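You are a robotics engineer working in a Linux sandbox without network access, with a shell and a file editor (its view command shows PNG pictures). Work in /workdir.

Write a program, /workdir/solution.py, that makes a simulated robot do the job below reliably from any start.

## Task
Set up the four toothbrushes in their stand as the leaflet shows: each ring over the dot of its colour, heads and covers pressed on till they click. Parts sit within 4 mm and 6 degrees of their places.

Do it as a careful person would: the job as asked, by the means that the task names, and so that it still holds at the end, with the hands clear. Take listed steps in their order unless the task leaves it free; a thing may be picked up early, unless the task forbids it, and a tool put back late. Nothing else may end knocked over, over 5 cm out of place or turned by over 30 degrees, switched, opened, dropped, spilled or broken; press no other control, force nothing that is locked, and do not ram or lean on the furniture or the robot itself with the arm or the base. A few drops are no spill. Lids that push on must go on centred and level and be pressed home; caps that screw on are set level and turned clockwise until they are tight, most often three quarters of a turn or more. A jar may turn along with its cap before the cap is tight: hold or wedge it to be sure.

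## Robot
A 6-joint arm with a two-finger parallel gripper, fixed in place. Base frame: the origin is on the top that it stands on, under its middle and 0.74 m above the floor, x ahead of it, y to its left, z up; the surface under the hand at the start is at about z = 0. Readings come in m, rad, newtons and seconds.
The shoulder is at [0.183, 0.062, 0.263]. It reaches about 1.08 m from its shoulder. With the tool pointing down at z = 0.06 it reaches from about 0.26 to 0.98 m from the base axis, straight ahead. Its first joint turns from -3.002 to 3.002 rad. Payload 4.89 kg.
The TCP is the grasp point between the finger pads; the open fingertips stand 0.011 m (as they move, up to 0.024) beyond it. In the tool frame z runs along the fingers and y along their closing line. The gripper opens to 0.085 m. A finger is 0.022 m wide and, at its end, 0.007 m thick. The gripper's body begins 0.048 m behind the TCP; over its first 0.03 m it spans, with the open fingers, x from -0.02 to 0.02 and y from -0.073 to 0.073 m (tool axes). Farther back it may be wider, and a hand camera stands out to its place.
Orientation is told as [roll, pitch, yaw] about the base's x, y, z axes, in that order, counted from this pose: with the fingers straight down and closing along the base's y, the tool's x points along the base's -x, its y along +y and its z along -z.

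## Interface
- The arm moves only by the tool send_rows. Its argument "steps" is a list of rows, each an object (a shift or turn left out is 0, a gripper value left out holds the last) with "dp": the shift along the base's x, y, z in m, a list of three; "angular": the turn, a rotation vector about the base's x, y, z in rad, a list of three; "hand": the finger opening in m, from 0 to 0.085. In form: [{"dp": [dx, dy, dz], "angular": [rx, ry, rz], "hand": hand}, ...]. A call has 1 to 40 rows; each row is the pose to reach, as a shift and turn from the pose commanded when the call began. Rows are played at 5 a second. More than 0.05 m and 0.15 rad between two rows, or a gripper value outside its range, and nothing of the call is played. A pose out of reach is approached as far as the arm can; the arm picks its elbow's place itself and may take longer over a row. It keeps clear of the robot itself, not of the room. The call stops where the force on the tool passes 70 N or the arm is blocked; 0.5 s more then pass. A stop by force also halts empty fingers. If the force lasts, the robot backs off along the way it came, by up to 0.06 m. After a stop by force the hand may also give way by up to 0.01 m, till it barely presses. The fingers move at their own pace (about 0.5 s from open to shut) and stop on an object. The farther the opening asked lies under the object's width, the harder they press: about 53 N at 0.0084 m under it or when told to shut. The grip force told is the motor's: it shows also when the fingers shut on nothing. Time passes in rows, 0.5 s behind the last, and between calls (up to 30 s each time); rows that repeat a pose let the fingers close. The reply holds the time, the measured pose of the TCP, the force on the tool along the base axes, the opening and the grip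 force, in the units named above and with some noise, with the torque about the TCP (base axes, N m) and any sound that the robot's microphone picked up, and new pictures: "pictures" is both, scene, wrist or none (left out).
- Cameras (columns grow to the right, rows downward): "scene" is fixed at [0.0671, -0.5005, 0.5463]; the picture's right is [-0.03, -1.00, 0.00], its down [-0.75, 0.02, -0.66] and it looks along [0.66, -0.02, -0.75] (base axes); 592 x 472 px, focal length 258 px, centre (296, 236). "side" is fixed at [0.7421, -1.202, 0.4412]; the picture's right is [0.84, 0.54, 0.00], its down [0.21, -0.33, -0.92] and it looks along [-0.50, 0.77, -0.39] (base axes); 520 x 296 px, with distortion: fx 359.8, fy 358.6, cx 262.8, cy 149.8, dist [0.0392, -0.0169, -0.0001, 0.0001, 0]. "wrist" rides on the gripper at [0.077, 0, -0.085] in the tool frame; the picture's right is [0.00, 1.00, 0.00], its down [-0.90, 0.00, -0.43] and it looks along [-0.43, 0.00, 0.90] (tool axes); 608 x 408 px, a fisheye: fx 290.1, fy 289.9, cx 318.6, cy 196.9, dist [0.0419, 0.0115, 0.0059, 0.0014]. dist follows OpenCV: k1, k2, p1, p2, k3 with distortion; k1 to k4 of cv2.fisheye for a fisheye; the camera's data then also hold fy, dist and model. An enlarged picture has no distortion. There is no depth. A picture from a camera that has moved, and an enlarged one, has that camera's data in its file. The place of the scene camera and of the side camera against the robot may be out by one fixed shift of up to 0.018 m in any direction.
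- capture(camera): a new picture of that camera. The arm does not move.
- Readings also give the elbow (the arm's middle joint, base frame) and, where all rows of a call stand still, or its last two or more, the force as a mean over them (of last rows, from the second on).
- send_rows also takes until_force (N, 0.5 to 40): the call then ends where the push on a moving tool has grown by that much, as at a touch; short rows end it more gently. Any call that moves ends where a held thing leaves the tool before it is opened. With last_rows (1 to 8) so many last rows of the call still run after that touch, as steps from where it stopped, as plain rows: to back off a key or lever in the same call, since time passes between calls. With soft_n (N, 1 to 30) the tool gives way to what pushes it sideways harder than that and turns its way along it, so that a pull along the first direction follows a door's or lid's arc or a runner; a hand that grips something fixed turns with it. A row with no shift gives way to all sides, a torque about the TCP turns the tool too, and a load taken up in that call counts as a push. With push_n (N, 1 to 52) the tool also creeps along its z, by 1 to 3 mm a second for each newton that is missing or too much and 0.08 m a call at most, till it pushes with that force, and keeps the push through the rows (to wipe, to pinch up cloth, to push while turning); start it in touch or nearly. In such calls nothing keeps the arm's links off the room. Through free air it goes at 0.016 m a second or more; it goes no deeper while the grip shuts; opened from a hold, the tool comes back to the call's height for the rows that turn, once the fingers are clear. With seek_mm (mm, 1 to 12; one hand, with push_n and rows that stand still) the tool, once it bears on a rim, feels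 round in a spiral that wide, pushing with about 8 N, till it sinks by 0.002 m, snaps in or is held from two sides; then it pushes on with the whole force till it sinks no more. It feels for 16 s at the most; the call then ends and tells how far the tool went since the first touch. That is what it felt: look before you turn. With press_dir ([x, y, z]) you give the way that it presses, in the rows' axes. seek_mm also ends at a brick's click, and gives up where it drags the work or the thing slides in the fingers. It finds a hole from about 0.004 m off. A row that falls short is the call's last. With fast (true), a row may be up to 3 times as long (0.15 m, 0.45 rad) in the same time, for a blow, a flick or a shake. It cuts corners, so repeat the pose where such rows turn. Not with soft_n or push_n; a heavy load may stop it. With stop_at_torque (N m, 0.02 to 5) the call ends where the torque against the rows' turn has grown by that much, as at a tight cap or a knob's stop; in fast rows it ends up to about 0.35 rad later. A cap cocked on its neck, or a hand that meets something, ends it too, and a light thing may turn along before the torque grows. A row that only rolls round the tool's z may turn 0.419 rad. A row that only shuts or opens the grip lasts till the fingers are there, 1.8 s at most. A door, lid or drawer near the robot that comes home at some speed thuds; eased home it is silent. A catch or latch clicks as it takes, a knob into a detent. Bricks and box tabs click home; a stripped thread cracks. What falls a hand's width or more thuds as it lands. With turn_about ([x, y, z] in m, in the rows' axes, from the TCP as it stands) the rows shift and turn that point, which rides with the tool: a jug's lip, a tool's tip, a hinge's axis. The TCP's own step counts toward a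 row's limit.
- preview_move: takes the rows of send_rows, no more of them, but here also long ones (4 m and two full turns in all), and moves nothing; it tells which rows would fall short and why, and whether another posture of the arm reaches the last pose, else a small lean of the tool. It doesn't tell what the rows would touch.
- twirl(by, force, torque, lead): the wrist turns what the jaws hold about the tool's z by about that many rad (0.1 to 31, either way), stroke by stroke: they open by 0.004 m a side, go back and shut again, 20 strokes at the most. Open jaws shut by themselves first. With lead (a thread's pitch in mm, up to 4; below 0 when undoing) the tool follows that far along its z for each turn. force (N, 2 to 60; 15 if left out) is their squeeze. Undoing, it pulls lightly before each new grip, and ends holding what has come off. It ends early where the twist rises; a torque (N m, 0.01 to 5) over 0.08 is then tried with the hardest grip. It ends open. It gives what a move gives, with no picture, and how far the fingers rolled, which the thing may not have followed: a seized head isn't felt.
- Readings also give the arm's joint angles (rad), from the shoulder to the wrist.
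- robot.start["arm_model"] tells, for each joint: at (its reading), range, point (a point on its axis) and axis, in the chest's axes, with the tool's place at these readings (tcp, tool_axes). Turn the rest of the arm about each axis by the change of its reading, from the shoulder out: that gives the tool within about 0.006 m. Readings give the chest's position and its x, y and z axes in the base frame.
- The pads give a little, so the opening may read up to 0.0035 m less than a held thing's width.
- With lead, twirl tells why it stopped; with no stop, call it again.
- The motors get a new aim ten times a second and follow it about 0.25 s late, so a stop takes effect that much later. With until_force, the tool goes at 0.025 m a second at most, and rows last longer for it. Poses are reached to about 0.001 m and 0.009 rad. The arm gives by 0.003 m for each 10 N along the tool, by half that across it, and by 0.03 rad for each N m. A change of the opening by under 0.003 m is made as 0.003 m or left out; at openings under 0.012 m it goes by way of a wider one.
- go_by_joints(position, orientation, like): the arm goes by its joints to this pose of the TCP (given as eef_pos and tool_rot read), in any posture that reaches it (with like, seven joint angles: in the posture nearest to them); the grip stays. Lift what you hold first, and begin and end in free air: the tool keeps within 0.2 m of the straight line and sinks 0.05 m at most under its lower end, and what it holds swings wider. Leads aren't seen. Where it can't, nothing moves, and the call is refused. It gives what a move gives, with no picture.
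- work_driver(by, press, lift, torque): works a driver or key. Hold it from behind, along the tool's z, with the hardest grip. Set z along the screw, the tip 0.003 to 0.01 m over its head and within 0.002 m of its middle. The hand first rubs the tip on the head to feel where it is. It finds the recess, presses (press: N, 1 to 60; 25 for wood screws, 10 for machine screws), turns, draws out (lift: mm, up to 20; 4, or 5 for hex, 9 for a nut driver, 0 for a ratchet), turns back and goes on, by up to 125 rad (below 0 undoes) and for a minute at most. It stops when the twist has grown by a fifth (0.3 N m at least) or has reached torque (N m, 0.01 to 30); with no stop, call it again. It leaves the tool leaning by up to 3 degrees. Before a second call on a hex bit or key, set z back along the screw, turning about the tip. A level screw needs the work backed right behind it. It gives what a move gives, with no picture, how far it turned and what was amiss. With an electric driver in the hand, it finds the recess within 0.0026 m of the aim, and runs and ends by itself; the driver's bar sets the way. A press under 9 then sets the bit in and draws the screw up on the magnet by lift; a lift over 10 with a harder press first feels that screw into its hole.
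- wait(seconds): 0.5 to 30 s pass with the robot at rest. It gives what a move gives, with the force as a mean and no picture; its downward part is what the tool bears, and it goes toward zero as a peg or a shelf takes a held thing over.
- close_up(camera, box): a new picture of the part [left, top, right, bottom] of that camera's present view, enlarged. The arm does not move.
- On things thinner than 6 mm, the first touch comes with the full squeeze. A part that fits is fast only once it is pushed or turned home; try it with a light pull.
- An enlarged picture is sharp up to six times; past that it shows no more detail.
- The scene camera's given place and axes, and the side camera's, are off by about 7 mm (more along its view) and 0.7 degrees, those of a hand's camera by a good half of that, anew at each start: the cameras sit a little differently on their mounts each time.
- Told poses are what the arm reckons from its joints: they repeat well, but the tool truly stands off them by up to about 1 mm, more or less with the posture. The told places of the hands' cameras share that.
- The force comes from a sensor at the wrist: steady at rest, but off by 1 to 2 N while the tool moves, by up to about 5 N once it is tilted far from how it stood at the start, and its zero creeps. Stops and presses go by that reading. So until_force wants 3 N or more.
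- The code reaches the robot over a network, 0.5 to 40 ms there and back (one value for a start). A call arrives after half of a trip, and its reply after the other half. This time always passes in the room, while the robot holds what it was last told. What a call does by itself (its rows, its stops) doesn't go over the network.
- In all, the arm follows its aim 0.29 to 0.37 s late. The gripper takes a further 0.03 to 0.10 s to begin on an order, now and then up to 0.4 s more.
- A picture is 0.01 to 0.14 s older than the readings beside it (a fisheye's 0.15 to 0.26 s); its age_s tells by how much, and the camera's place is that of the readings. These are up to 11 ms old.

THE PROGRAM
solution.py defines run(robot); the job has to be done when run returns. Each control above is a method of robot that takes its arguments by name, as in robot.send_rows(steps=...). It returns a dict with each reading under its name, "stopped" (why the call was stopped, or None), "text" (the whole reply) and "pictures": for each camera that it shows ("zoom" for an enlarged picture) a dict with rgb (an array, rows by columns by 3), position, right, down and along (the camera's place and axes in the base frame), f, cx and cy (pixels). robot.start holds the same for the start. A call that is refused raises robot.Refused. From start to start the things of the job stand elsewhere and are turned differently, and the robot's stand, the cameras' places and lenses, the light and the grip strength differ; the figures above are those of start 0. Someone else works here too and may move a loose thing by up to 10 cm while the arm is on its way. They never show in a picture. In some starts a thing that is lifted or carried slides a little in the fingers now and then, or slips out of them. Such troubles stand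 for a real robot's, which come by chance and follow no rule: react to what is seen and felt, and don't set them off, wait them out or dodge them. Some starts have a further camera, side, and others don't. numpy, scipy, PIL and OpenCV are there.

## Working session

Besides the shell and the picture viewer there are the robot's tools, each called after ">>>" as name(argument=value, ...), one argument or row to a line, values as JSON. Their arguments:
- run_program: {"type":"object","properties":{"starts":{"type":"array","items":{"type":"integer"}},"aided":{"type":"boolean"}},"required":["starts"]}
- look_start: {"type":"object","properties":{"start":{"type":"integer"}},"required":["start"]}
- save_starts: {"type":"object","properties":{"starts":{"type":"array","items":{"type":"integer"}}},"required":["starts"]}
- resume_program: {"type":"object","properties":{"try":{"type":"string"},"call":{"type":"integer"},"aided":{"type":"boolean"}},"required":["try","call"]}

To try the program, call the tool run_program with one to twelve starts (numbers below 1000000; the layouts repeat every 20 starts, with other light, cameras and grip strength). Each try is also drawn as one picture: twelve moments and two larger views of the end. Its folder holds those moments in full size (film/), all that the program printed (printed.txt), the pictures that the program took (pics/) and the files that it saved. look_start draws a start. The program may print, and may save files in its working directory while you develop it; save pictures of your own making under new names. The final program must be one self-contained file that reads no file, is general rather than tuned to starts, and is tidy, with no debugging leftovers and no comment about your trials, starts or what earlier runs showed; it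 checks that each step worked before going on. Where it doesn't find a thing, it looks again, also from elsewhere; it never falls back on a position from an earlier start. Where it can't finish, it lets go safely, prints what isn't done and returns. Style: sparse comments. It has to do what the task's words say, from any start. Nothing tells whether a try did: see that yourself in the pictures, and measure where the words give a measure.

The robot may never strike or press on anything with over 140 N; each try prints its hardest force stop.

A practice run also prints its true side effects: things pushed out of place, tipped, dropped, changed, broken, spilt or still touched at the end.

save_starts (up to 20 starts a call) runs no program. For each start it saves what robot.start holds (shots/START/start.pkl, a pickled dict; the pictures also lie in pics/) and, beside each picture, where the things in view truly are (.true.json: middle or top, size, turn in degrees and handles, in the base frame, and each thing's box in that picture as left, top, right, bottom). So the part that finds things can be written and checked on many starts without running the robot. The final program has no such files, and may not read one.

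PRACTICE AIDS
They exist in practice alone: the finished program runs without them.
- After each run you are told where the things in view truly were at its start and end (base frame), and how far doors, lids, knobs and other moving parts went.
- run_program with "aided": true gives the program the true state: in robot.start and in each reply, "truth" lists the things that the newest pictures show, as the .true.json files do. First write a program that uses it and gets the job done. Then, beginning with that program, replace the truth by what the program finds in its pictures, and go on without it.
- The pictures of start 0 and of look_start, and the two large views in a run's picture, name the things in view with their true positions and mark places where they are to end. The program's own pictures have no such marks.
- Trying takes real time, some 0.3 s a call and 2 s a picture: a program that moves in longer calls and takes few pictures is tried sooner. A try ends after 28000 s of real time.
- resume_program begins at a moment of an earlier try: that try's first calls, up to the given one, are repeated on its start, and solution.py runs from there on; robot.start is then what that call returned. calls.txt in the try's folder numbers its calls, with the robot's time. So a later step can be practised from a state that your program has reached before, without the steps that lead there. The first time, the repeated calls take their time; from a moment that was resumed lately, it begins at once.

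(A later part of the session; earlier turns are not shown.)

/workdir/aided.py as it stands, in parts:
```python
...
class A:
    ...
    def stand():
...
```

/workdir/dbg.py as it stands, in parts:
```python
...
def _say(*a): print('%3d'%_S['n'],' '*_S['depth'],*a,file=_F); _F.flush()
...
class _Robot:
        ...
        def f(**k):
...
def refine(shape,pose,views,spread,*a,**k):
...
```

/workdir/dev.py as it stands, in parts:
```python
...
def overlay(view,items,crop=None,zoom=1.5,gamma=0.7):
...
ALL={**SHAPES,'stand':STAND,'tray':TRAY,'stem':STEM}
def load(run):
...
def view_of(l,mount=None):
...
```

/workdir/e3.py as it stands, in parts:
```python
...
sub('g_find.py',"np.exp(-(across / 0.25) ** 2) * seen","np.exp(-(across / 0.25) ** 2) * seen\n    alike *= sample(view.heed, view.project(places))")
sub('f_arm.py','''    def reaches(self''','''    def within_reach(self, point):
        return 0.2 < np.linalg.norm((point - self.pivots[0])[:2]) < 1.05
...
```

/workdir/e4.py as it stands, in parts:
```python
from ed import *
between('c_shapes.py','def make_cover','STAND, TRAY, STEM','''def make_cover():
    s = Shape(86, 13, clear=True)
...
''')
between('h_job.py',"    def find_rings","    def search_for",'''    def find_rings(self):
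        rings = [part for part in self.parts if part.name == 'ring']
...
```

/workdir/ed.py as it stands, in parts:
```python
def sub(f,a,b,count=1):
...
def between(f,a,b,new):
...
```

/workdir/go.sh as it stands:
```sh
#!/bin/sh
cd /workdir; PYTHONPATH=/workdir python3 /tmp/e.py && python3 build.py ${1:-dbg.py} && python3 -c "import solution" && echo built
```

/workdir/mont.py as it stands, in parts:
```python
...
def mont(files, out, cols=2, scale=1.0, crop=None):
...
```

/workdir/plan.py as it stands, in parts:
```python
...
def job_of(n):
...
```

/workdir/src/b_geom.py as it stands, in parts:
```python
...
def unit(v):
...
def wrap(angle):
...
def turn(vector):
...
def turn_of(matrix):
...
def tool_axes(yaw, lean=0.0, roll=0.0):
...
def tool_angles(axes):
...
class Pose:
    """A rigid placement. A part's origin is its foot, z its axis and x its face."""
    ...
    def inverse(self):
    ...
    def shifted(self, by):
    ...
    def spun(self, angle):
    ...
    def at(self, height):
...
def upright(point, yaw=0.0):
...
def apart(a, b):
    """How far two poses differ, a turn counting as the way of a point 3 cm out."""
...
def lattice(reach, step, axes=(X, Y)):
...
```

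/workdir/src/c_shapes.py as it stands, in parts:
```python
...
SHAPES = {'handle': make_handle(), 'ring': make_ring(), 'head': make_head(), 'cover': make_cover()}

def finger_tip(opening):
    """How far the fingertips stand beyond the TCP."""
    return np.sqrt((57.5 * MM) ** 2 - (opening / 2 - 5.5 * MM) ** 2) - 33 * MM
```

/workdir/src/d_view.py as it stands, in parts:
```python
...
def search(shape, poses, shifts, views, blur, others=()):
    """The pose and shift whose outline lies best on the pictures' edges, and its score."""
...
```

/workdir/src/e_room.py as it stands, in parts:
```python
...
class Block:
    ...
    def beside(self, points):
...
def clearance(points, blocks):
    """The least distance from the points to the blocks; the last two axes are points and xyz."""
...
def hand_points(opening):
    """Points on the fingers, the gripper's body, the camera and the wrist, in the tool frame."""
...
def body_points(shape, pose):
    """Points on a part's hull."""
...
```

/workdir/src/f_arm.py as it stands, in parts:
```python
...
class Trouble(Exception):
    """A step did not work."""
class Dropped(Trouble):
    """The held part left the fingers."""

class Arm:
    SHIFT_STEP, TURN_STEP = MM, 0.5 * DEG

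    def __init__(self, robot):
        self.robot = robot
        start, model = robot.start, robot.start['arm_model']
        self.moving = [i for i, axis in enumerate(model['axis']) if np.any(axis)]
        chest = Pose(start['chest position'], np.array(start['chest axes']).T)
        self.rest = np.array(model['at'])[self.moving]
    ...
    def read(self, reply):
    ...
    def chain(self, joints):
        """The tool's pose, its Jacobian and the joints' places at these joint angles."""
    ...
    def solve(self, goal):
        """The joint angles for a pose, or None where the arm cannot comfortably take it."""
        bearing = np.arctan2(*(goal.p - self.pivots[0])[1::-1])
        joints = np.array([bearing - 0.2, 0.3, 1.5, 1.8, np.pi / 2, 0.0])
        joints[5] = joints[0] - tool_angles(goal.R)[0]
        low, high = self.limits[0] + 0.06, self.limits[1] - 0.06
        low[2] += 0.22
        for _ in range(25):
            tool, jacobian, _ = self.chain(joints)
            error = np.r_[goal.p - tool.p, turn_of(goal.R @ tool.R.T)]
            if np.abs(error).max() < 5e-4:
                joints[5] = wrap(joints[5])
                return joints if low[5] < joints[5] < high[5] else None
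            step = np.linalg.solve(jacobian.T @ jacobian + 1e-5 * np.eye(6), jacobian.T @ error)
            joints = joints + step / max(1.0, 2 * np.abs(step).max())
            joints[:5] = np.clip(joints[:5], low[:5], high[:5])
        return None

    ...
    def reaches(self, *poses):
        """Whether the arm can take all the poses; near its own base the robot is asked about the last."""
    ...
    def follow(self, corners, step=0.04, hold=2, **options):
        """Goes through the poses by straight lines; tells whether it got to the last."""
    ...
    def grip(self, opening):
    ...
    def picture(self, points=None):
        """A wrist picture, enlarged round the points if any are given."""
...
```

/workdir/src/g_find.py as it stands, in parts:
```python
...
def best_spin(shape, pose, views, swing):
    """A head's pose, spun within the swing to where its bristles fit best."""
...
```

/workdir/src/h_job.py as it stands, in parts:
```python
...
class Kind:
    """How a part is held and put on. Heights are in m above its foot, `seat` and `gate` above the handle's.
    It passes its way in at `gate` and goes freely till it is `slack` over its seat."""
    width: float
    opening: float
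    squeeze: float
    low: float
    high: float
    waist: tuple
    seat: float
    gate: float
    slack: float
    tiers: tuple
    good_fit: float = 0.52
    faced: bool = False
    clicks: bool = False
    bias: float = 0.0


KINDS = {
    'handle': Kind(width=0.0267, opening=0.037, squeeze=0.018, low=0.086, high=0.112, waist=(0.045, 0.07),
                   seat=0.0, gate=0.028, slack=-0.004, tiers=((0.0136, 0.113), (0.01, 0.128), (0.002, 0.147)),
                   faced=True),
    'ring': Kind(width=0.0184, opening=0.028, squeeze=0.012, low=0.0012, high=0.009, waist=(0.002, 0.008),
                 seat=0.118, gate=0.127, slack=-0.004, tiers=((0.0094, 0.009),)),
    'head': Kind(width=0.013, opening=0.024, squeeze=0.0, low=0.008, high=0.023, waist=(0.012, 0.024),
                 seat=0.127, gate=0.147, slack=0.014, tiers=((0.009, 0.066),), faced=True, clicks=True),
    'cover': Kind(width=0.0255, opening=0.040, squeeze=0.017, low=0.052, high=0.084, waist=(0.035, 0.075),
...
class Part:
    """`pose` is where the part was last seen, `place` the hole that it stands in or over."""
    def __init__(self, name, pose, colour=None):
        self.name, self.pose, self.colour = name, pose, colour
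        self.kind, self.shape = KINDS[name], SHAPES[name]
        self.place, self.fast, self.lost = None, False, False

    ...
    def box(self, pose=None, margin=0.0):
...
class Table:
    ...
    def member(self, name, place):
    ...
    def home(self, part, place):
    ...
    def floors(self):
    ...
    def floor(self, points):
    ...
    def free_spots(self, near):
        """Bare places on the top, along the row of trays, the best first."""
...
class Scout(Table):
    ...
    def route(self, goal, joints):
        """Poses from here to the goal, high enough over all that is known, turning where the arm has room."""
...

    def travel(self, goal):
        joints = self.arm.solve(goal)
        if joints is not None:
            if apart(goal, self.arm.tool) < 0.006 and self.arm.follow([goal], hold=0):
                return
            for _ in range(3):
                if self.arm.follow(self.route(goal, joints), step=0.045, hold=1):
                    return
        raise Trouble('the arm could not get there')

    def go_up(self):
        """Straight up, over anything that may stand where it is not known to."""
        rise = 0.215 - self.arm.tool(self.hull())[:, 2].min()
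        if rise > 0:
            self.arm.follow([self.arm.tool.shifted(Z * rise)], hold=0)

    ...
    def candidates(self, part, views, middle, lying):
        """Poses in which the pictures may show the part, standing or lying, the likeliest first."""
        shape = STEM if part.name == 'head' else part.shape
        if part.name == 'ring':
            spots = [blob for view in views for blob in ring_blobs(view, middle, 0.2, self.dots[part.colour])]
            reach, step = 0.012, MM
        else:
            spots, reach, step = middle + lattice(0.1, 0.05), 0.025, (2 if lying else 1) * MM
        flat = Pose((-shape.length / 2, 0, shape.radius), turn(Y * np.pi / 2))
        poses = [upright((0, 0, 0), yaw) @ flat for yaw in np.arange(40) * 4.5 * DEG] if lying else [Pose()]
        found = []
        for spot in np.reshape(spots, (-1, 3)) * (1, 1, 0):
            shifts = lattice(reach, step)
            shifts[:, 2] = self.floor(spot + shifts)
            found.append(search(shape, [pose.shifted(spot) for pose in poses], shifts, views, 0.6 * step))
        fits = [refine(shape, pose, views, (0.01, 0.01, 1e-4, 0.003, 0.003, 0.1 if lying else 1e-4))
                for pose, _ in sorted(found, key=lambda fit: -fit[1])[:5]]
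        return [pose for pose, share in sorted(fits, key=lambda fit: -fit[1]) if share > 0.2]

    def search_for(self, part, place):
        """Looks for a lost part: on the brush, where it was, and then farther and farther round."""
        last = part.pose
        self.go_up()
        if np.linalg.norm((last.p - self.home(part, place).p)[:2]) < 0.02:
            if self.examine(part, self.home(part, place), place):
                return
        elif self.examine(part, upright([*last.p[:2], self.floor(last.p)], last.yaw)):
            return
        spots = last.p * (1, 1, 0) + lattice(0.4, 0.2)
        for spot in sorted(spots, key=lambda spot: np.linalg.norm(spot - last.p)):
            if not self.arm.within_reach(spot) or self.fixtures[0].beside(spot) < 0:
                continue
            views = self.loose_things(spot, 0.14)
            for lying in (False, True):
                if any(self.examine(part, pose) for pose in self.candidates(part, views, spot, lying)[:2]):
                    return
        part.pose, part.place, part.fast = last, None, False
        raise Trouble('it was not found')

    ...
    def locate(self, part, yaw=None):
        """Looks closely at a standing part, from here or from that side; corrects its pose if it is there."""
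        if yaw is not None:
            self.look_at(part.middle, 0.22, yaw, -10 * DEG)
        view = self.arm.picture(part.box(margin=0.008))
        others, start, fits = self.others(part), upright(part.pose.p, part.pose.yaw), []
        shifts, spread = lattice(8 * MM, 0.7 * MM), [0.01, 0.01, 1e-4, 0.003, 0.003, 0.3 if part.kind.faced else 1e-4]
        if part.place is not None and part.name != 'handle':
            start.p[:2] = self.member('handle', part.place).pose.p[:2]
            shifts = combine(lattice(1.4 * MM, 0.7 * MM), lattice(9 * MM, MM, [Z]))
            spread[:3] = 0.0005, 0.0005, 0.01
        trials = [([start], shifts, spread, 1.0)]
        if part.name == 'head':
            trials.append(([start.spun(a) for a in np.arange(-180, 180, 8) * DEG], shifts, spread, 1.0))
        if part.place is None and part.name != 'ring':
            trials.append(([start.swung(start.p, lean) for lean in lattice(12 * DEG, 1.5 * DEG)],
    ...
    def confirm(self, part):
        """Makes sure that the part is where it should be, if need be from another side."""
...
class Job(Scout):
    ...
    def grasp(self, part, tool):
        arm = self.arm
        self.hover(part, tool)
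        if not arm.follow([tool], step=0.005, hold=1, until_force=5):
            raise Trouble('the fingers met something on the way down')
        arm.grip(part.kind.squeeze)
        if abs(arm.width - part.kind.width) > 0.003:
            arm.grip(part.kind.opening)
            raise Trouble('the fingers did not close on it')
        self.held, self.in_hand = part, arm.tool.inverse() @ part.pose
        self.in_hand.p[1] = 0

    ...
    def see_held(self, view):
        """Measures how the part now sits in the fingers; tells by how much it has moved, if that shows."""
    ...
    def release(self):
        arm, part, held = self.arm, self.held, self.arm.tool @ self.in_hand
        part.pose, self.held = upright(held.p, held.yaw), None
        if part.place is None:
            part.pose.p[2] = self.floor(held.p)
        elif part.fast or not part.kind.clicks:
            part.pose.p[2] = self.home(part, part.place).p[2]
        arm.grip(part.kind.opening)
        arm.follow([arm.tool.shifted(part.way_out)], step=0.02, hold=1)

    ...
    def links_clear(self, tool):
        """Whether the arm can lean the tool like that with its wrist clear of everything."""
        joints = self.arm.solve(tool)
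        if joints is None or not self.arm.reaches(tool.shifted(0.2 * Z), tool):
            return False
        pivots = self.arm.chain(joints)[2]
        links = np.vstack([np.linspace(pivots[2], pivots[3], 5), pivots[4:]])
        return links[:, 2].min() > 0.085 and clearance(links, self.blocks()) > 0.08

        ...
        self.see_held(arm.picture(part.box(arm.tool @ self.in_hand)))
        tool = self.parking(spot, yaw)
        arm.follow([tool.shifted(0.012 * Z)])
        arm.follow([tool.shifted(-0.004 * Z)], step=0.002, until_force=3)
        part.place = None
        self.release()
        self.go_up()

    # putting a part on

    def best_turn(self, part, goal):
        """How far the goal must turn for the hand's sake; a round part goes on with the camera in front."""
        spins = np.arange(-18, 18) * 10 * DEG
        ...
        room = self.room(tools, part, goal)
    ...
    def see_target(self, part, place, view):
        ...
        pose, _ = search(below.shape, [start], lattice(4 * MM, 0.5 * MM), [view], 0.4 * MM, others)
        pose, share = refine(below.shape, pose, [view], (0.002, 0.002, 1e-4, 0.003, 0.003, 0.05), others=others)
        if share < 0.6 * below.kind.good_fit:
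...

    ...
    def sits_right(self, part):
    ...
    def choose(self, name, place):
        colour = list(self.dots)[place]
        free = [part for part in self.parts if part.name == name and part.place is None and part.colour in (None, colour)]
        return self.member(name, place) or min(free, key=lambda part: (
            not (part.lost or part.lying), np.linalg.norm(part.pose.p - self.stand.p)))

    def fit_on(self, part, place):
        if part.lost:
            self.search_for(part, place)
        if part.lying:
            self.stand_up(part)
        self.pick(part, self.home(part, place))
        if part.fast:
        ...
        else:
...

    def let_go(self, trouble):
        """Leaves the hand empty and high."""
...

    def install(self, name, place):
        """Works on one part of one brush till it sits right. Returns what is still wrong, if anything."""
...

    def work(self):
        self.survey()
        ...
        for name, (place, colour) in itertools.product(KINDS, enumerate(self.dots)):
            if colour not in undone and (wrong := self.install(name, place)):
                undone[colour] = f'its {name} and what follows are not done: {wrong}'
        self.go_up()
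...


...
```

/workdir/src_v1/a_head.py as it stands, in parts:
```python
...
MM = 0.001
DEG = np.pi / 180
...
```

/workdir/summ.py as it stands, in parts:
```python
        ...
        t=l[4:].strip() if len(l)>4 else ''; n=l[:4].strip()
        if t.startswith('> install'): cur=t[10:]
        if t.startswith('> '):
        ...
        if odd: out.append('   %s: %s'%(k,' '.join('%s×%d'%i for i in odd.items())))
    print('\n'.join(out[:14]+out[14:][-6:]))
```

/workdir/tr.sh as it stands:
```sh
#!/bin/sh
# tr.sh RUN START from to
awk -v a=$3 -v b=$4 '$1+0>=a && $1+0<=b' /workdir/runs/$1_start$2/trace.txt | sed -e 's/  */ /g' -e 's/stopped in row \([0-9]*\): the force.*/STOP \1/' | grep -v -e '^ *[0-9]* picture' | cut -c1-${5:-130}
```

```bash
cd /workdir; cat plan.py | head -40; cat > t11.py <<'E'
from dev import *
import plan
job=plan.job_of(11)
arm=job.arm
for p,yaw,lean in [((298.6,-122,91.9),-60,0),((298.6,-122.3,80.4),-60,0),((303.4,-119.7,80.5),180,0),((299.6,-119.3,81.9),180,-12),((297,-170,80),180,0),((247,-134,82),165+4,-12),((253,-242,80),-135,0)]:
    T=Pose(np.array(p)*MM,tool_axes(yaw*DEG,lean*DEG)); q=arm.solve(T)
    piv=arm.chain(q)[2]
    print(p,yaw,lean,q,np.linalg.norm((piv-piv[0])[3:,:2],axis=1)*1000, piv[3:,2])
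print(arm.limits, arm.pivots)
E
python3 t11.py
```

```text
from dev import *
import json,sys,time
class Fake:
    def __init__(s,n): s.start=pickle.load(open(f'/workdir/shots/{n}/start.pkl','rb'))
    def preview_move(s,steps): return {'text':'ok'}
def job_of(n):
    j=Job(Fake(n)); T={}
    for cam in ('scene','wrist','side'):
        try:
            for t in json.load(open(f'/workdir/shots/{n}/pics/000_{cam}.true.json'))['things']: T[(t['name'],*t['centre'])]=t
        except FileNotFoundError: pass
    T=list(T.values()); get=lambda k:[t for t in T if k in t['name']]
    st=get('stand')[0]; j.stand=upright(np.array(st['centre'])*(1,1,0),(st['yaw']-90)*DEG)
    j.dots={c:tint(np.array(v)) for c,v in COLOURS.items()}
    trays=[]
    for k,x in (('handle',0.038),('head',-0.038)):
        f=upright(np.mean([t['centre'] for t in get(k)],0)*(1,1,0),(get(k)[0]['yaw']-90)*DEG); trays.append(f.shifted(f.R[:,0]*x))
    j.furnish(*trays)
    for r in j.parts[-4:]:
        p=np.array(get(r.colour)[0]['centre']); r.pose,r.lost=upright([*p[:2],j.floor(p)],j.trays[0].yaw),False
    return j
if __name__=='__main__':
  for n in map(int,sys.argv[1:]) if sys.argv[1:] else range(20):
    j=job_of(n); out=[]
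    for name in KINDS:
        for place,colour in enumerate(j.dots):
            free=[p for p in j.parts if p.name==name and p.place is None and p.colour in (None,colour)]
            part=min(free,key=lambda p:np.linalg.norm(p.pose.p-j.stand.p)); goal=j.home(part,place)
            try:
                g=j.plan_grip(part,goal); a=tool_angles(g.R)/DEG
                s='%s%d:%d/%d/%d r%.0f'%(name[0].upper() if name=='handle' else name[0],place,round(a[0]),round(a[1]),round(g.inverse()(Z*(part.kind.low+part.kind.high)/2)[0]*1000),min(99,j.room([part.pose@g],part,part.pose)[0]*1000))
                j.held,j.in_hand=part,g.inverse()
                if not part.kind.faced: goal=goal.spun(j.best_turn(part,goal))
                s+=',%.0f'%min(99,j.room([goal@g],part,goal)[0]*1000)
            except Trouble as e: s='%s%d:FAIL(%s)'%(name,place,str(e)[:12])
            out.append(s); j.held=None; part.pose,part.place=j.home(part,place),place
    print(n,' '.join(out))
(298.6, -122, 91.9) -60 0 [-1.   -0.1   2.78  2.69  1.57  0.05] [132.2  188.09 267.95] [0.33 0.33 0.23]
(298.6, -122.3, 80.4) -60 0 [-1.   -0.02  2.79  2.77  1.57  0.05] [132.35 188.2  268.09] [0.32 0.32 0.22]
(303.4, -119.7, 80.5) 180 0 [-0.97 -0.02  2.79  2.77  1.57  2.17] [135.98 190.77 271.24] [0.32 0.32 0.22]
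(299.6, -119.3, 81.9) 180 -12 [-0.83  0.04  2.66  2.56  1.73  2.32] [184.32 227.75 294.17] [0.33 0.33 0.22]
(297, -170, 80) 180 0 [-1.1   0.04  2.73  2.77  1.57  2.04] [158.49 207.41 291.04] [0.32 0.32 0.22]
(247, -134, 82) 169 -12 [-1.05 -0.06  2.76  2.56  1.73  2.29] [142.44 195.43 256.62] [0.33 0.33 0.22]
(253, -242, 80) -135 0 [-1.35  0.08  2.68  2.77  1.57  1.01] [178.69 223.22 309.13] [0.32 0.32 0.22]
[[-2.97 -1.66  0.03 -1.15 -2.97 -3.05]
 [ 2.97  1.95  2.86  4.76  2.97  3.05]] [[ 0.06 -0.    0.26]
 [ 0.19 -0.06  0.26]
 [ 0.03 -0.09  0.68]
 [-0.12 -0.42  0.52]
 [-0.   -0.47  0.52]
 [-0.04 -0.56  0.42]]
```

```bash
cd /workdir; cat > t11.py <<'E'
from dev import *
import plan
job=plan.job_of(11); self=job
for name in KINDS:
    for place,colour in enumerate(job.dots):
        p=job.choose(name,place); p.pose,p.place=job.home(p,place),place
part=job.member('cover',3); part.place=None
part.pose=upright(np.array([516.4,-407.1,12.2])*MM,-103*DEG)@Pose((0,0,0),turn(Y*89.5*DEG))
kind, pose, hand = part.kind, part.pose, hand_points(part.kind.opening)
closed, blocks, choices = hand_points(kind.width), self.blocks(), []
for lean, side, height in itertools.product(np.radians([20, 28, 34, 40, 50, 56, 62]), (1, -1), np.linspace(*kind.waist, 2)):
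    axes = tool_axes(pose.heading + np.pi * (side < 0), side * lean)
    corner = pose.at(height) - Z * min(part.shape.radius, 0.012)
    corner[2] = max(corner[2], self.floor(corner)) + 1.5 * MM
    tool = Pose(corner - axes @ (-side * 0.011, 0, finger_tip(kind.width)), axes)
    room = clearance(tool(hand), [block for block in blocks if block.top > corner[2] - MM])
    drop = max(0.0, 2 * MM - pose.inverse()(tool(closed))[:, 2].min())
    print(round(lean/DEG),side,height,'room %.1f drop %.1f low %.1f'%(room*1000,drop*1000,tool(hand[hand[:, 2] < -0.04])[:, 2].min()*1000),job.arm.solve(tool),job.links_clear(tool))
E
python3 t11.py
```

```text
20 1 0.035 room 7.0 drop 34.2 low 66.4 [-1.08  0.77  1.62  2.12  1.34  0.69] False
20 1 0.075 room 7.0 drop 0.0 low 66.7 [-1.12  0.81  1.53  2.06  1.35  0.65] False
20 -1 0.035 room 7.0 drop 0.0 low 63.0 [-1.08  0.77  1.62  2.12  1.34 -2.45] False
20 -1 0.075 room 7.0 drop 0.0 low 63.4 [-1.12  0.81  1.53  2.06  1.35 -2.49] False
28 1 0.035 room 7.0 drop 15.1 low 61.3 [-1.11  0.82  1.53  1.95  1.27  0.63] False
28 1 0.075 room 7.0 drop 0.0 low 61.6 [-1.15  0.86  1.43  1.89  1.28  0.59] False
28 -1 0.035 room 7.0 drop 0.0 low 49.1 [-1.11  0.82  1.53  1.95  1.27 -2.52] False
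28 -1 0.075 room 7.0 drop 0.0 low 49.5 [-1.15  0.86  1.43  1.89  1.28 -2.55] False
34 1 0.035 room 7.0 drop 0.3 low 56.7 [-1.13  0.86  1.45  1.82  1.22  0.57] False
34 1 0.075 room 7.0 drop 0.0 low 57.1 [-1.17  0.91  1.35  1.75  1.24  0.54] False
34 -1 0.035 room 4.2 drop 0.0 low 36.3 [-1.13  0.86  1.45  1.82  1.22 -2.57] False
34 -1 0.075 room 2.4 drop 0.0 low 36.6 [-1.17  0.91  1.35  1.75  1.24 -2.6 ] False
40 1 0.035 room 7.0 drop 0.0 low 51.6 [-1.15  0.91  1.37  1.69  1.17  0.52] False
40 1 0.075 room 6.4 drop 0.0 low 51.9 [-1.19  0.96  1.26  1.62  1.19  0.49] False
40 -1 0.035 room 3.2 drop 0.0 low 22.7 [-1.15  0.91  1.37  1.69  1.17 -2.62] False
40 -1 0.075 room -3.2 drop 0.0 low 23.1 [-1.19  0.96  1.26  1.62  1.19 -2.65] False
50 1 0.035 room 7.0 drop 0.0 low 41.8 [-1.18  1.    1.23  1.46  1.11  0.43] False
50 1 0.075 room 6.1 drop 0.0 low 42.1 [-1.21  1.06  1.1   1.38  1.13  0.4 ] False
50 -1 0.035 room -3.1 drop 0.0 low -0.3 [-1.18  1.    1.23  1.46  1.11 -2.71] False
50 -1 0.075 room -2.8 drop 0.0 low 0.0 [-1.21  1.06  1.1   1.38  1.13 -2.74] False
56 1 0.035 room 7.0 drop 0.0 low 34.5 [-1.2   1.07  1.14  1.32  1.08  0.37] False
56 1 0.075 room -0.4 drop 0.0 low 34.8 [-1.22  1.13  0.99  1.23  1.1   0.35] False
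56 -1 0.035 room -3.0 drop 0.0 low -14.2 [-1.2   1.07  1.14  1.32  1.08 -2.77] False
56 -1 0.075 room -2.9 drop 0.0 low -13.8 [-1.22  1.13  0.99  1.23  1.1  -2.8 ] False
62 1 0.035 room 6.0 drop 0.0 low 23.5 [-1.21  1.14  1.04  1.17  1.06  0.31] False
62 1 0.075 room -7.2 drop 0.0 low 23.8 [-1.23  1.21  0.87  1.07  1.08  0.29] False
62 -1 0.035 room -3.2 drop 0.0 low -27.8 [-1.21  1.14  1.04  1.17  1.06 -2.84] False
62 -1 0.075 room -7.2 drop 0.0 low -27.5 [-1.23  1.21  0.87  1.07  1.08 -2.85] False
```

```bash
cd /workdir; cat >> t11.py <<'E'
print()
for lean in (20,40,56):
    axes = tool_axes(pose.heading, lean*DEG); tool=Pose(pose.at(0.05),axes)
    q=job.arm.solve(tool); piv=job.arm.chain(q)[2]
    links = np.vstack([np.linspace(piv[2], piv[3], 5), piv[4:]])
    print(lean,links*1000,[ (i,round(clearance(links,[b])*1000)) for i,b in enumerate(blocks) if clearance(links,[b])<0.08],job.arm.reaches(tool.shifted(0.2 * Z), tool))
print(job.arm.limits)
E
python3 t11.py | tail -24
```

```text
20 [[ 207.59 -271.8   554.5 ]
 [ 238.06 -331.03  482.62]
 [ 268.54 -390.27  410.74]
 [ 299.01 -449.5   338.86]
 [ 329.48 -508.74  266.98]
 [ 442.41 -450.62  266.99]
 [ 494.16 -503.06  146.16]] [(5, 79), (18, 66), (19, 66), (22, 61), (23, 61)] True
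40 [[ 203.29 -312.18  513.3 ]
 [ 232.61 -379.61  448.5 ]
 [ 261.93 -447.03  383.7 ]
 [ 291.25 -514.45  318.91]
 [ 320.57 -581.88  254.11]
 [ 437.03 -531.22  254.14]
 [ 484.53 -544.65  121.51]] [(5, 54), (6, 57), (7, 65), (17, 72), (18, 53), (19, 53), (20, 53), (21, 68), (22, 48), (23, 48), (28, 58)] True
56 [[ 204.02 -347.34  461.15]
 [ 232.68 -420.21  402.22]
 [ 261.34 -493.09  343.3 ]
 [ 290.   -565.96  284.37]
 [ 318.66 -638.84  225.44]
 [ 436.85 -592.35  225.48]
 [ 478.64 -570.51   92.05]] [(0, 56), (5, 48), (6, 52), (7, 60), (13, 70), (18, 61), (19, 74), (20, 31), (21, 78), (22, 57), (23, 70), (28, 52)] True
[[-2.97 -1.66  0.03 -1.15 -2.97 -3.05]
 [ 2.97  1.95  2.86  4.76  2.97  3.05]]
```

```bash
cd /workdir; ./tr.sh 022 14 229 256 150 | grep  "fit \|twist\|> face\|> press\|release"; for s in 6 8 9 10 11 12 13 14; do grep "fit head\|fit handle" runs/022_start$s/trace.txt | python3 -c "
import sys,re
for l in sys.stdin:
    m=re.search(r'fit (\w+).*share (\S+) \| err \[(.*)\] yaw (\S+)',l)
    if m and abs(float(m[4]))>2.5 and max(abs(float(x)) for x in m[3].split())<5: print($s,l.split()[0],m[1],m[2],m[4],end=' | ')
"; echo; done
```

```text
229 fit head [ 372.6 -169.5 4.4] yaw -0.0 tilt 0.1 share 0.81 | err [-0.4 -0.5 0.1] yaw -0.0 (tilt 0)
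235 fit head [ 345.9 -464.7 183.1] yaw 57.8 tilt 0.1 share 0.72 | err [-1.1 -0.7 -0.2] yaw -0.2 (tilt 0)
235 fit handle [ 346.8 -463.7 8. ] yaw 33.8 tilt 0.0 share 0.69 | err [-1.2 -0.7 -0.5] yaw -0.2 (tilt 0)
237 fit head [ 347. -463.8 188.9] yaw 34.3 tilt 0.1 share 0.70 | err [-1. -0.7 0.6] yaw 0.3 (tilt 0)
237 fit handle [ 346.8 -463.6 8. ] yaw 33.8 tilt 0.0 share 0.70 | err [-1.2 -0.5 -0.5] yaw -0.2 (tilt 0)
241 > face head
242 fit head [ 346.8 -463.2 149.7] yaw 33.6 tilt 1.3 share 0.78 | err [-0.9 0.2 0.4] yaw -0.4 (tilt 1)
242 > press head
249 > release
252 fit handle [ 347. -463.6 8. ] yaw 33.8 tilt 0.0 share 0.77 | err [-1. -0.5 -0.5] yaw -0.2 (tilt 0)
253 fit head [ 347. -463.4 135.4] yaw 29.2 tilt 0.1 share 0.62 | err [-0.9 -0.5 0.1] yaw -4.8 (tilt 1)
255 fit cover [ 296.4 -349.4 4.4] yaw -0.3 tilt 0.1 share 0.68 | err [-0.6 -0.3 0.4] yaw -0.3 (tilt 0)

8 32 handle 0.36 2.8 | 8 63 handle 0.61 6.2 | 


11 70 handle 0.74 -4.3 | 

13 250 head 0.65 -3.1 | 
14 253 head 0.62 -4.8 | 14 327 head 0.61 -3.8 | 14 352 handle 0.71 -5.1 | 
```

```bash
cd /workdir; cat > t11.py <<'E'
from dev import *
ims=[]
for run,ns in (('022_start14',(242,253,327,352)),('022_start13',(250,)),('022_start8',(32,))):
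    L=load(run)
    for n in ns:
        l=next(l for l in L if l['n']==n); v=view_of(l); items=[(ALL[a],Pose(p,R)) for a,p,R,q in l['fits']][-1:]
        im=overlay(v,items,500,gamma=1.0); cv2.putText(im,str(n),(3,20),0,0.7,(0,255,0),2); ims.append(im)
mont(ims,'v/a.png',3)
E
python3 t11.py
```

```text
(no output)
```

View /workdir/v/a.png

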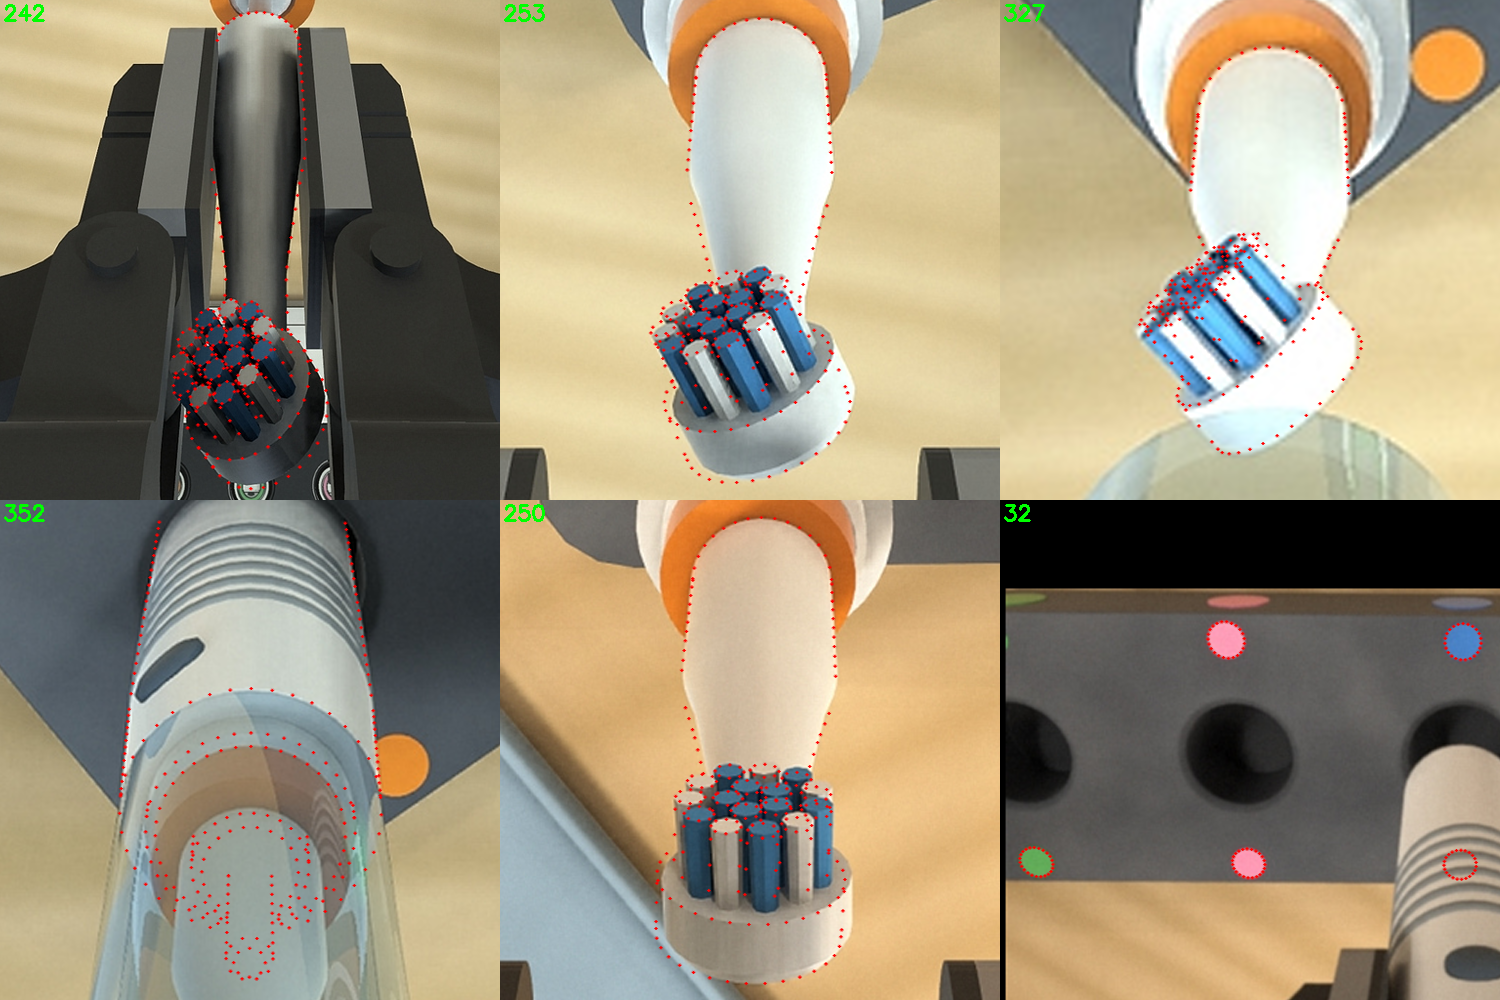

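```bash
cd /workdir; cat > t11.py <<'E'
from dev import *
res={}
for d in sorted(glob.glob('runs/022_start*')):
    for l in load(d[5:]):
        F=[f for f in l['fits'] if f[0]=='head']
        if not F or F[-1][1][2]<0.1 or (l['held'] and l['held'][0]=='head'): continue
        v=view_of(l); p0=Pose(F[-1][1],F[-1][2]); p0=upright(p0.p,p0.yaw)
        t=min([t for t in l['truth'] if 'head' in t['name']],key=lambda t:np.linalg.norm(t['centre']-p0.at(.033)))
        for name,spread in (('a',(.0005,.0005,.01,.003,.003,.3)),('b',(.0005,.0005,.01,.015,.015,.3)),('c',(.001,.001,.01,.03,.03,.3))):
            pose,share=refine(SHAPES['head'],best_spin(SHAPES['head'],p0,[v],16*DEG),[v],spread,p0)
            res.setdefault((name,bool(l['held'])),[]).append((wrap(pose.yaw+np.pi/2-t['yaw']*DEG)/DEG,share,pose.tilt/DEG,*(pose.at(.033)-t['centre'])*1000))
for k,r in res.items():
    r=np.array(r); print(k,len(r),'yaw sd %.2f max %.1f'%(r[:,0].std(),np.abs(r[:,0]).max()),'share %.2f tilt %.2f max %.2f'%(r[:,1].mean(),r[:,2].mean(),r[:,2].max()),'z',r[:,5].mean().round(2),r[:,5].std().round(2))
E
python3 t11.py
```

```text
('a', False) 32 yaw sd 1.25 max 5.0 share 0.78 tilt 0.12 max 0.26 z 0.16 0.63
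('b', False) 32 yaw sd 0.40 max 1.3 share 0.80 tilt 0.29 max 0.89 z 0.35 0.39
('c', False) 32 yaw sd 0.39 max 1.3 share 0.80 tilt 0.30 max 0.94 z 0.4 0.4
('a', True) 31 yaw sd 1.04 max 4.7 share 0.65 tilt 0.04 max 0.07 z -0.02 0.4
('b', True) 31 yaw sd 0.74 max 2.1 share 0.65 tilt 0.15 max 0.50 z 0.02 0.36
('c', True) 31 yaw sd 0.74 max 2.2 share 0.65 tilt 0.18 max 0.50 z 0.42 0.48
```

```bash
cd /workdir; cat > /tmp/e.py <<'E'
from ed import *
import re
f='h_job.py'
sub('f_arm.py',"        low[2] += 0.22\n","        low[2], high[2] = low[2] + 0.22, high[2] - 0.035\n")
between(f,"    def travel(self","    def go_up",'''    def travel(self, goal):
        if apart(goal, self.arm.tool) < 0.006 and self.arm.follow([goal], hold=0):
            return
        joints = self.arm.solve(goal)
        if joints is None or not any(self.arm.follow(self.route(goal, joints), step=0.045, hold=1) for _ in range(3)):
            raise Trouble('the arm could not get there')

''')
s=open('src/'+f).read()
s=re.sub(r", waist=\(.*?\),",",",s).replace("    waist: tuple\n","")
open('src/'+f,'w').write(s)
sub(f,"    bias: float = 0.0\n","    bias: float = 0.0\n    sway: float = 0.003\n")
sub(f,"tiers=((0.009, 0.066),), faced=True, clicks=True)","tiers=((0.009, 0.066),), faced=True, clicks=True,\n                 sway=0.015)")
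sub(f,"        shifts, spread = lattice(8 * MM, 0.7 * MM), [0.01, 0.01, 1e-4, 0.003, 0.003, 0.3 if part.kind.faced else 1e-4]\n",
"        shifts, sway = lattice(8 * MM, 0.7 * MM), part.kind.sway\n        spread = [0.01, 0.01, 1e-4, sway, sway, 0.3 if part.kind.faced else 1e-4]\n")
sub(f,"        pose, share = refine(below.shape, pose, [view], (0.002, 0.002, 1e-4, 0.003, 0.003, 0.05), others=others)",
"        spread = (0.002, 0.002, 1e-4, below.kind.sway, below.kind.sway, 0.05)\n        pose, share = refine(below.shape, pose, [view], spread, others=others)")
between(f,"        part.pose, self.held = upright(held.p, held.yaw), None","        arm.grip(part.kind.opening)\n        arm.follow([arm.tool.shifted(part.way_out)]",
'''        part.pose, self.held = held, None
        if not part.lying:
            part.pose = upright(held.p, held.yaw)
            if part.place is None:
                part.pose.p[2] = self.floor(held.p)
            elif part.fast or not part.kind.clicks:
                part.pose.p[2] = self.home(part, part.place).p[2]
''')
between(f,"        links = np.vstack([np.linspace(pivots[2]","    # putting a part on",'''        links = np.linspace(pivots[2:5], pivots[3:6], 8).reshape(-1, 3)
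        return links[:, 2].min() > 0.07 and clearance(links, self.blocks()) > 0.058

    def plan_rescue(self, part):
        """A grip on a lying part, and whether it leaves the hand over the top once the part is upright."""
        kind, pose, tip = part.kind, part.pose, finger_tip(part.kind.width)
        hand, closed = hand_points(kind.opening), hand_points(kind.width)
        heights = np.linspace(min(0.01, kind.high / 3), min(0.075, kind.high - MM), 7)
        tools, costs, stands = [], [], []
        for lean, roll, side, height, depth in itertools.product(
                np.radians([-40, -20, 0, 12, 22, 30, 38, 46, 56]), np.radians([0, 12, -12, 24, -24]), (1, -1),
                heights, np.minimum([0.011, 0.007, 0.004], part.shape.radius - 2 * MM)):
            level = tool_axes(pose.heading + np.pi * (side < 0), side * lean)
            axes = turn(pose.R[:, 2] * roll) @ level
            corner = pose.at(height) + depth * unit(axes[:, 2] - axes[:, 2] @ pose.R[:, 2] * pose.R[:, 2])
            tools.append(Pose(corner - axes @ (-np.sign(side * lean) * 0.011, 0, tip), axes))
            drop = max(0.0, 2 * MM - pose.inverse()(tools[-1](closed))[:, 2].min())
            stands.append(lean > 0.3 and drop < 0.012)
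            costs.append(2 * abs(roll) + abs(lean - 0.7) - 300 * depth + 20 * abs(height - part.shape.length / 2)
                         + (drop / MM if stands[-1] else 25))
        points = np.array([tool(hand) for tool in tools])
        near = [block for block in self.blocks(part) if block.beside(part.middle) < 0.3]
        walls = [block for block in near if block.top > self.floor(part.middle) + MM]
        room = np.minimum(clearance(points, walls), clearance(pose.inverse()(points), Part(part.name, Pose()).blocks()))
        above = points[..., 2] - self.floor(points)
        room[(above.min(1) < MM) | (above[:, hand[:, 2] < -0.04].min(1) < 0.01)] = 0
        for i in np.argsort(costs + (np.maximum(0.005 - room, 0) / 0.0015) ** 2):
            if room[i] > 0.5 * MM and self.links_clear(tools[i]):
                return tools[i], stands[i]
        raise Trouble('there is no way to take hold of it')

    def stand_up(self, part):
        """Where the hand has no room to stand a lying part up at once, it first lays it down elsewhere."""
        for _ in range(3):
            tool, stands = self.plan_rescue(part)
            self.go_up()
            self.travel(tool.shifted(0.2 * Z))
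            self.grasp(part, tool)
            self.park(stands)
            if stands:
                return
            self.confirm(part)
        raise Trouble('it could not be stood up')

    def parking(self, spot, yaw, stands):
        """The tool's pose that has the held part standing or lying on the spot."""
        part, fingers = self.held, self.in_hand.R[2]
        rest = Pose() if stands else laid(part.shape).spun(-np.arctan2(fingers[1], fingers[0]))
        tool = upright(spot, yaw) @ rest @ self.in_hand.inverse()
        return tool.shifted(Z * max(0.0, MM - tool(hand_points(part.kind.width))[:, 2].min()))

    def park(self, stands=True):
        """Puts the held part on a bare spot and lets go of it."""
        arm, part = self.arm, self.held
        self.go_up()
        hull = np.vstack([hand_points(part.kind.opening), body_points(part.shape, self.in_hand)])
        blocks = self.blocks()
        yaws = sorted(np.arange(12) * np.pi / 6, key=lambda a: apart(self.parking(X, a, stands), Pose(X, arm.tool.R)))
        for spot, yaw in itertools.product(self.free_spots(arm.tool.p), yaws):
            tool = self.parking(spot, yaw, stands)
            if clearance(tool(hull), blocks) > 0.015 and self.links_clear(tool):
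                break
        else:
            raise Trouble('there is no room to put it down')
        self.travel(tool.shifted(0.2 * Z))
        arm.follow([tool.shifted(0.03 * Z)])
        if stands:
            self.see_held(arm.picture(part.box(arm.tool @ self.in_hand)))
        tool = self.parking(spot, yaw, stands)
        arm.follow([tool.shifted(0.012 * Z)])
        arm.follow([tool.shifted(-0.004 * Z)], step=0.002, until_force=3)
        part.place = None
        self.release()
        self.go_up()

''')
sub(f,'''        flat = Pose((-shape.length / 2, 0, shape.radius), turn(Y * np.pi / 2))
        poses = [upright((0, 0, 0), yaw) @ flat for''','''        poses = [upright((0, 0, 0), yaw) @ laid(shape) for''')
sub('c_shapes.py',"def finger_tip",'''def laid(shape):
    """The pose of a shape that lies along x with its middle over the origin."""
    return Pose((-shape.length / 2, 0, shape.radius), turn(Y * np.pi / 2))


def finger_tip''')
sub(f,"self.place, self.fast, self.lost = None, False, False","self.place, self.fast, self.lost, self.given_up = None, False, False, False")
between(f,"        free = [part for part in self.parts if part.name == name and part.place is None","    def fit_on",'''        free = [part for part in self.parts
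                if part.name == name and part.place is None and part.colour in (None, colour) and not part.given_up]
        return self.member(name, place) or min(free, default=None, key=lambda part: (
            not (part.lost or part.lying), np.linalg.norm(part.pose.p - self.stand.p)))

''')
sub(f,'''            self.search_for(part, place)
        if part.lying:''','''            self.search_for(part, place)
        elif part.lying:
            self.confirm(part)
        if part.lying:''')
between(f,"    def install(self","    def work",'''    def install(self, part, place):
        """Works on one part of one brush till it sits right. Returns what is still wrong, if anything."""
        trouble, searches = None, 0
        for _ in range(6):
            try:
                if trouble:
                    self.let_go(trouble)
                trouble = None
                if not self.sits_right(part):
                    self.fit_on(part, place)
                if self.sits_right(part):
                    return None
            except Trouble as error:
                trouble, searches = error, searches + isinstance(error, Missing)
                if searches == 2:
                    break
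        if trouble:
            with suppress(Trouble):
                self.let_go(trouble)
        part.given_up = True
        return trouble or 'it does not sit right'

''')
sub(f,"raise Trouble('it was not found')","raise Missing('it was not found')")
sub('f_arm.py',"class Arm:",'''class Missing(Trouble):
    """A search of the whole top did not find the part."""


class Arm:''')
sub(f,"            if colour not in undone and (wrong := self.install(name, place)):\n",
"""            if colour in undone:
                continue
            part = self.choose(name, place)
            if wrong := self.install(part, place) if part else 'there is none left':
""")
E
cat > x_drop.py <<'E'
# ---- development wrapper: lets parts go on the way
_rng=np.random.default_rng(SEED); _done=set(); _send=Arm.send; _put=Job.put; _plan=dict(left=None)
def _put2(s,part,place):
    key=(part.name,place)
    if key not in _done and _rng.random()<ODDS[part.name]:
        _plan['left']='lift' if _rng.random()<0.25 else 'carry'
    _done.add(key); _plan['calls']=0
    try: return _put(s,part,place)
    finally: _plan['left']=None
def _send2(s,poses,**o):
    if _plan['left']:
        _plan['calls']+=1
        if _plan['calls']==(1 if _plan['left']=='lift' else 2):
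            k=int(_rng.integers(1,max(2,len(poses)-1))); _plan['left']=None; job=_S['job']; poses=poses[:k+3]
            rows=[{'dp':(p.p-s.aim.p).tolist(),'angular':turn_of(p.R@s.aim.R.T).tolist(),'hand':s.opening if i<k else job.held.kind.width+0.006} for i,p in enumerate(poses)]
            _say('LET GO',job.held.name,'row',k,poses[k].p*1000)
            try: s.read(s.robot.send_rows(steps=rows))
            except s.robot.Refused: return _send(s,poses,**o)
            s.aim=s.tool
            raise Dropped('test drop')
    return _send(s,poses,**o)
Job.put=_put2; Arm.send=_send2
_run2=run
def run(robot):
    global _rng
    _rng=np.random.default_rng(SEED+int(robot.start['pictures']['scene']['rgb'][::7,::7].sum())); _run2(robot)
E
printf "SEED=1; ODDS=dict(handle=0.3,ring=0.3,head=0.4,cover=0.4)\n" > x_cfg.py; cat build.py; ./go.sh "dbg.py x_cfg.py x_drop.py"; sed -i "s/if t.startswith('> install'): cur=t\[10:\]/if t.startswith('> install'): cur=t[10:]\n        if t.startswith('LET GO'): out.append('%s [%s] %s'%(n,cur,t))/; s/out\[:14\]+out\[14:\]\[-6:\]/out[:40]+out[40:][-6:]/" summ.py
cat > t11.py <<'E'
from dev import *
import plan,time
job=plan.job_of(11); self=job
for name in KINDS:
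    for place,colour in enumerate(job.dots):
        p=job.choose(name,place); p.pose,p.place=job.home(p,place),place
rng=np.random.default_rng(0)
for name in ('cover','head','handle'):
  part=job.member(name,3); part.place=None; out=[]
  for k in range(24):
    while True:
        c=np.array([rng.uniform(.2,.55),rng.uniform(-.8,-.25),0]); part.pose=upright(c,rng.uniform(0,6.28))@laid(part.shape)
        pts=body_points(part.shape,part.pose); part.pose.p[2]+=job.floor(c)
        pts=body_points(part.shape,part.pose)+Z*0.0005
        if clearance(pts,job.blocks(part))>0 and job.floor(pts).min()==job.floor(pts).max(): break
    t=time.time()
    try: tool,st=job.plan_rescue(part); r=('S' if st else 'L')+str(np.round(tool_angles(tool.R)[1:]/DEG).astype(int))
    except Trouble: r='FAIL%s'%np.round(c[:2]*1000)
    out.append('%s/%d'%(r,job.floors()[0].beside(c)*1000))
  print(name,' '.join(out),'%.1fs'%(time.time()-t)); part.pose,part.place=job.home(part,3),3
E
python3 t11.py
```

```text
import glob,sys
src=''.join(open(f).read() for f in sorted(glob.glob('/workdir/src/[a-h]_*.py')))
for extra in sys.argv[1:]: src+='\n\n'+open(extra).read()
open('/workdir/solution.py','w').write(src)
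built
cover S[46  0]/190 S[-21  13]/119 S[-38   0]/185 L[0 0]/196 L[40  0]/108 S[-30   0]/136 S[-38   0]/103 L[20  0]/198 S[-38   0]/86 S[38  0]/86 S[38  0]/249 S[38  0]/67 S[-38   0]/79 S[-29  14]/130 L[0 0]/164 S[-38   0]/262 S[-38   0]/263 S[46  0]/36 S[-38   0]/227 L[40  0]/145 S[-38   0]/138 S[56  0]/103 L[20  0]/55 S[-38   0]/45 2.0s
head L[0 0]/80 S[-38   0]/226 S[38  0]/32 L[0 0]/160 S[56  0]/259 S[-38   0]/59 S[46  0]/100 S[-38   0]/175 S[-38   0]/244 L[-20   0]/88 S[-38   0]/109 L[0 0]/227 S[-38   0]/104 S[46  0]/106 S[-30   0]/51 L[0 0]/159 S[-38   0]/53 S[-38   0]/221 FAIL[ 226. -761.]/141 FAIL[ 232. -482.]/59 L[20  0]/36 S[-38   0]/179 S[-38   0]/150 S[-38   0]/185 1.6s
handle S[38  0]/90 S[38  0]/68 S[38  0]/124 S[-38   0]/77 S[ 29 -14]/30 S[-29 -14]/168 S[-30   0]/138 S[-29  14]/127 S[22  0]/72 FAIL[ 226. -664.]/45 S[38  0]/272 S[-38   0]/65 S[30  0]/57 S[-38   0]/177 S[38  0]/142 S[-38   0]/185 S[-21 -13]/113 S[30  0]/60 S[-38   0]/203 S[-38   0]/92 L[20  0]/55 S[-38   0]/134 L[40  0]/117 S[38  0]/180 1.6s
```

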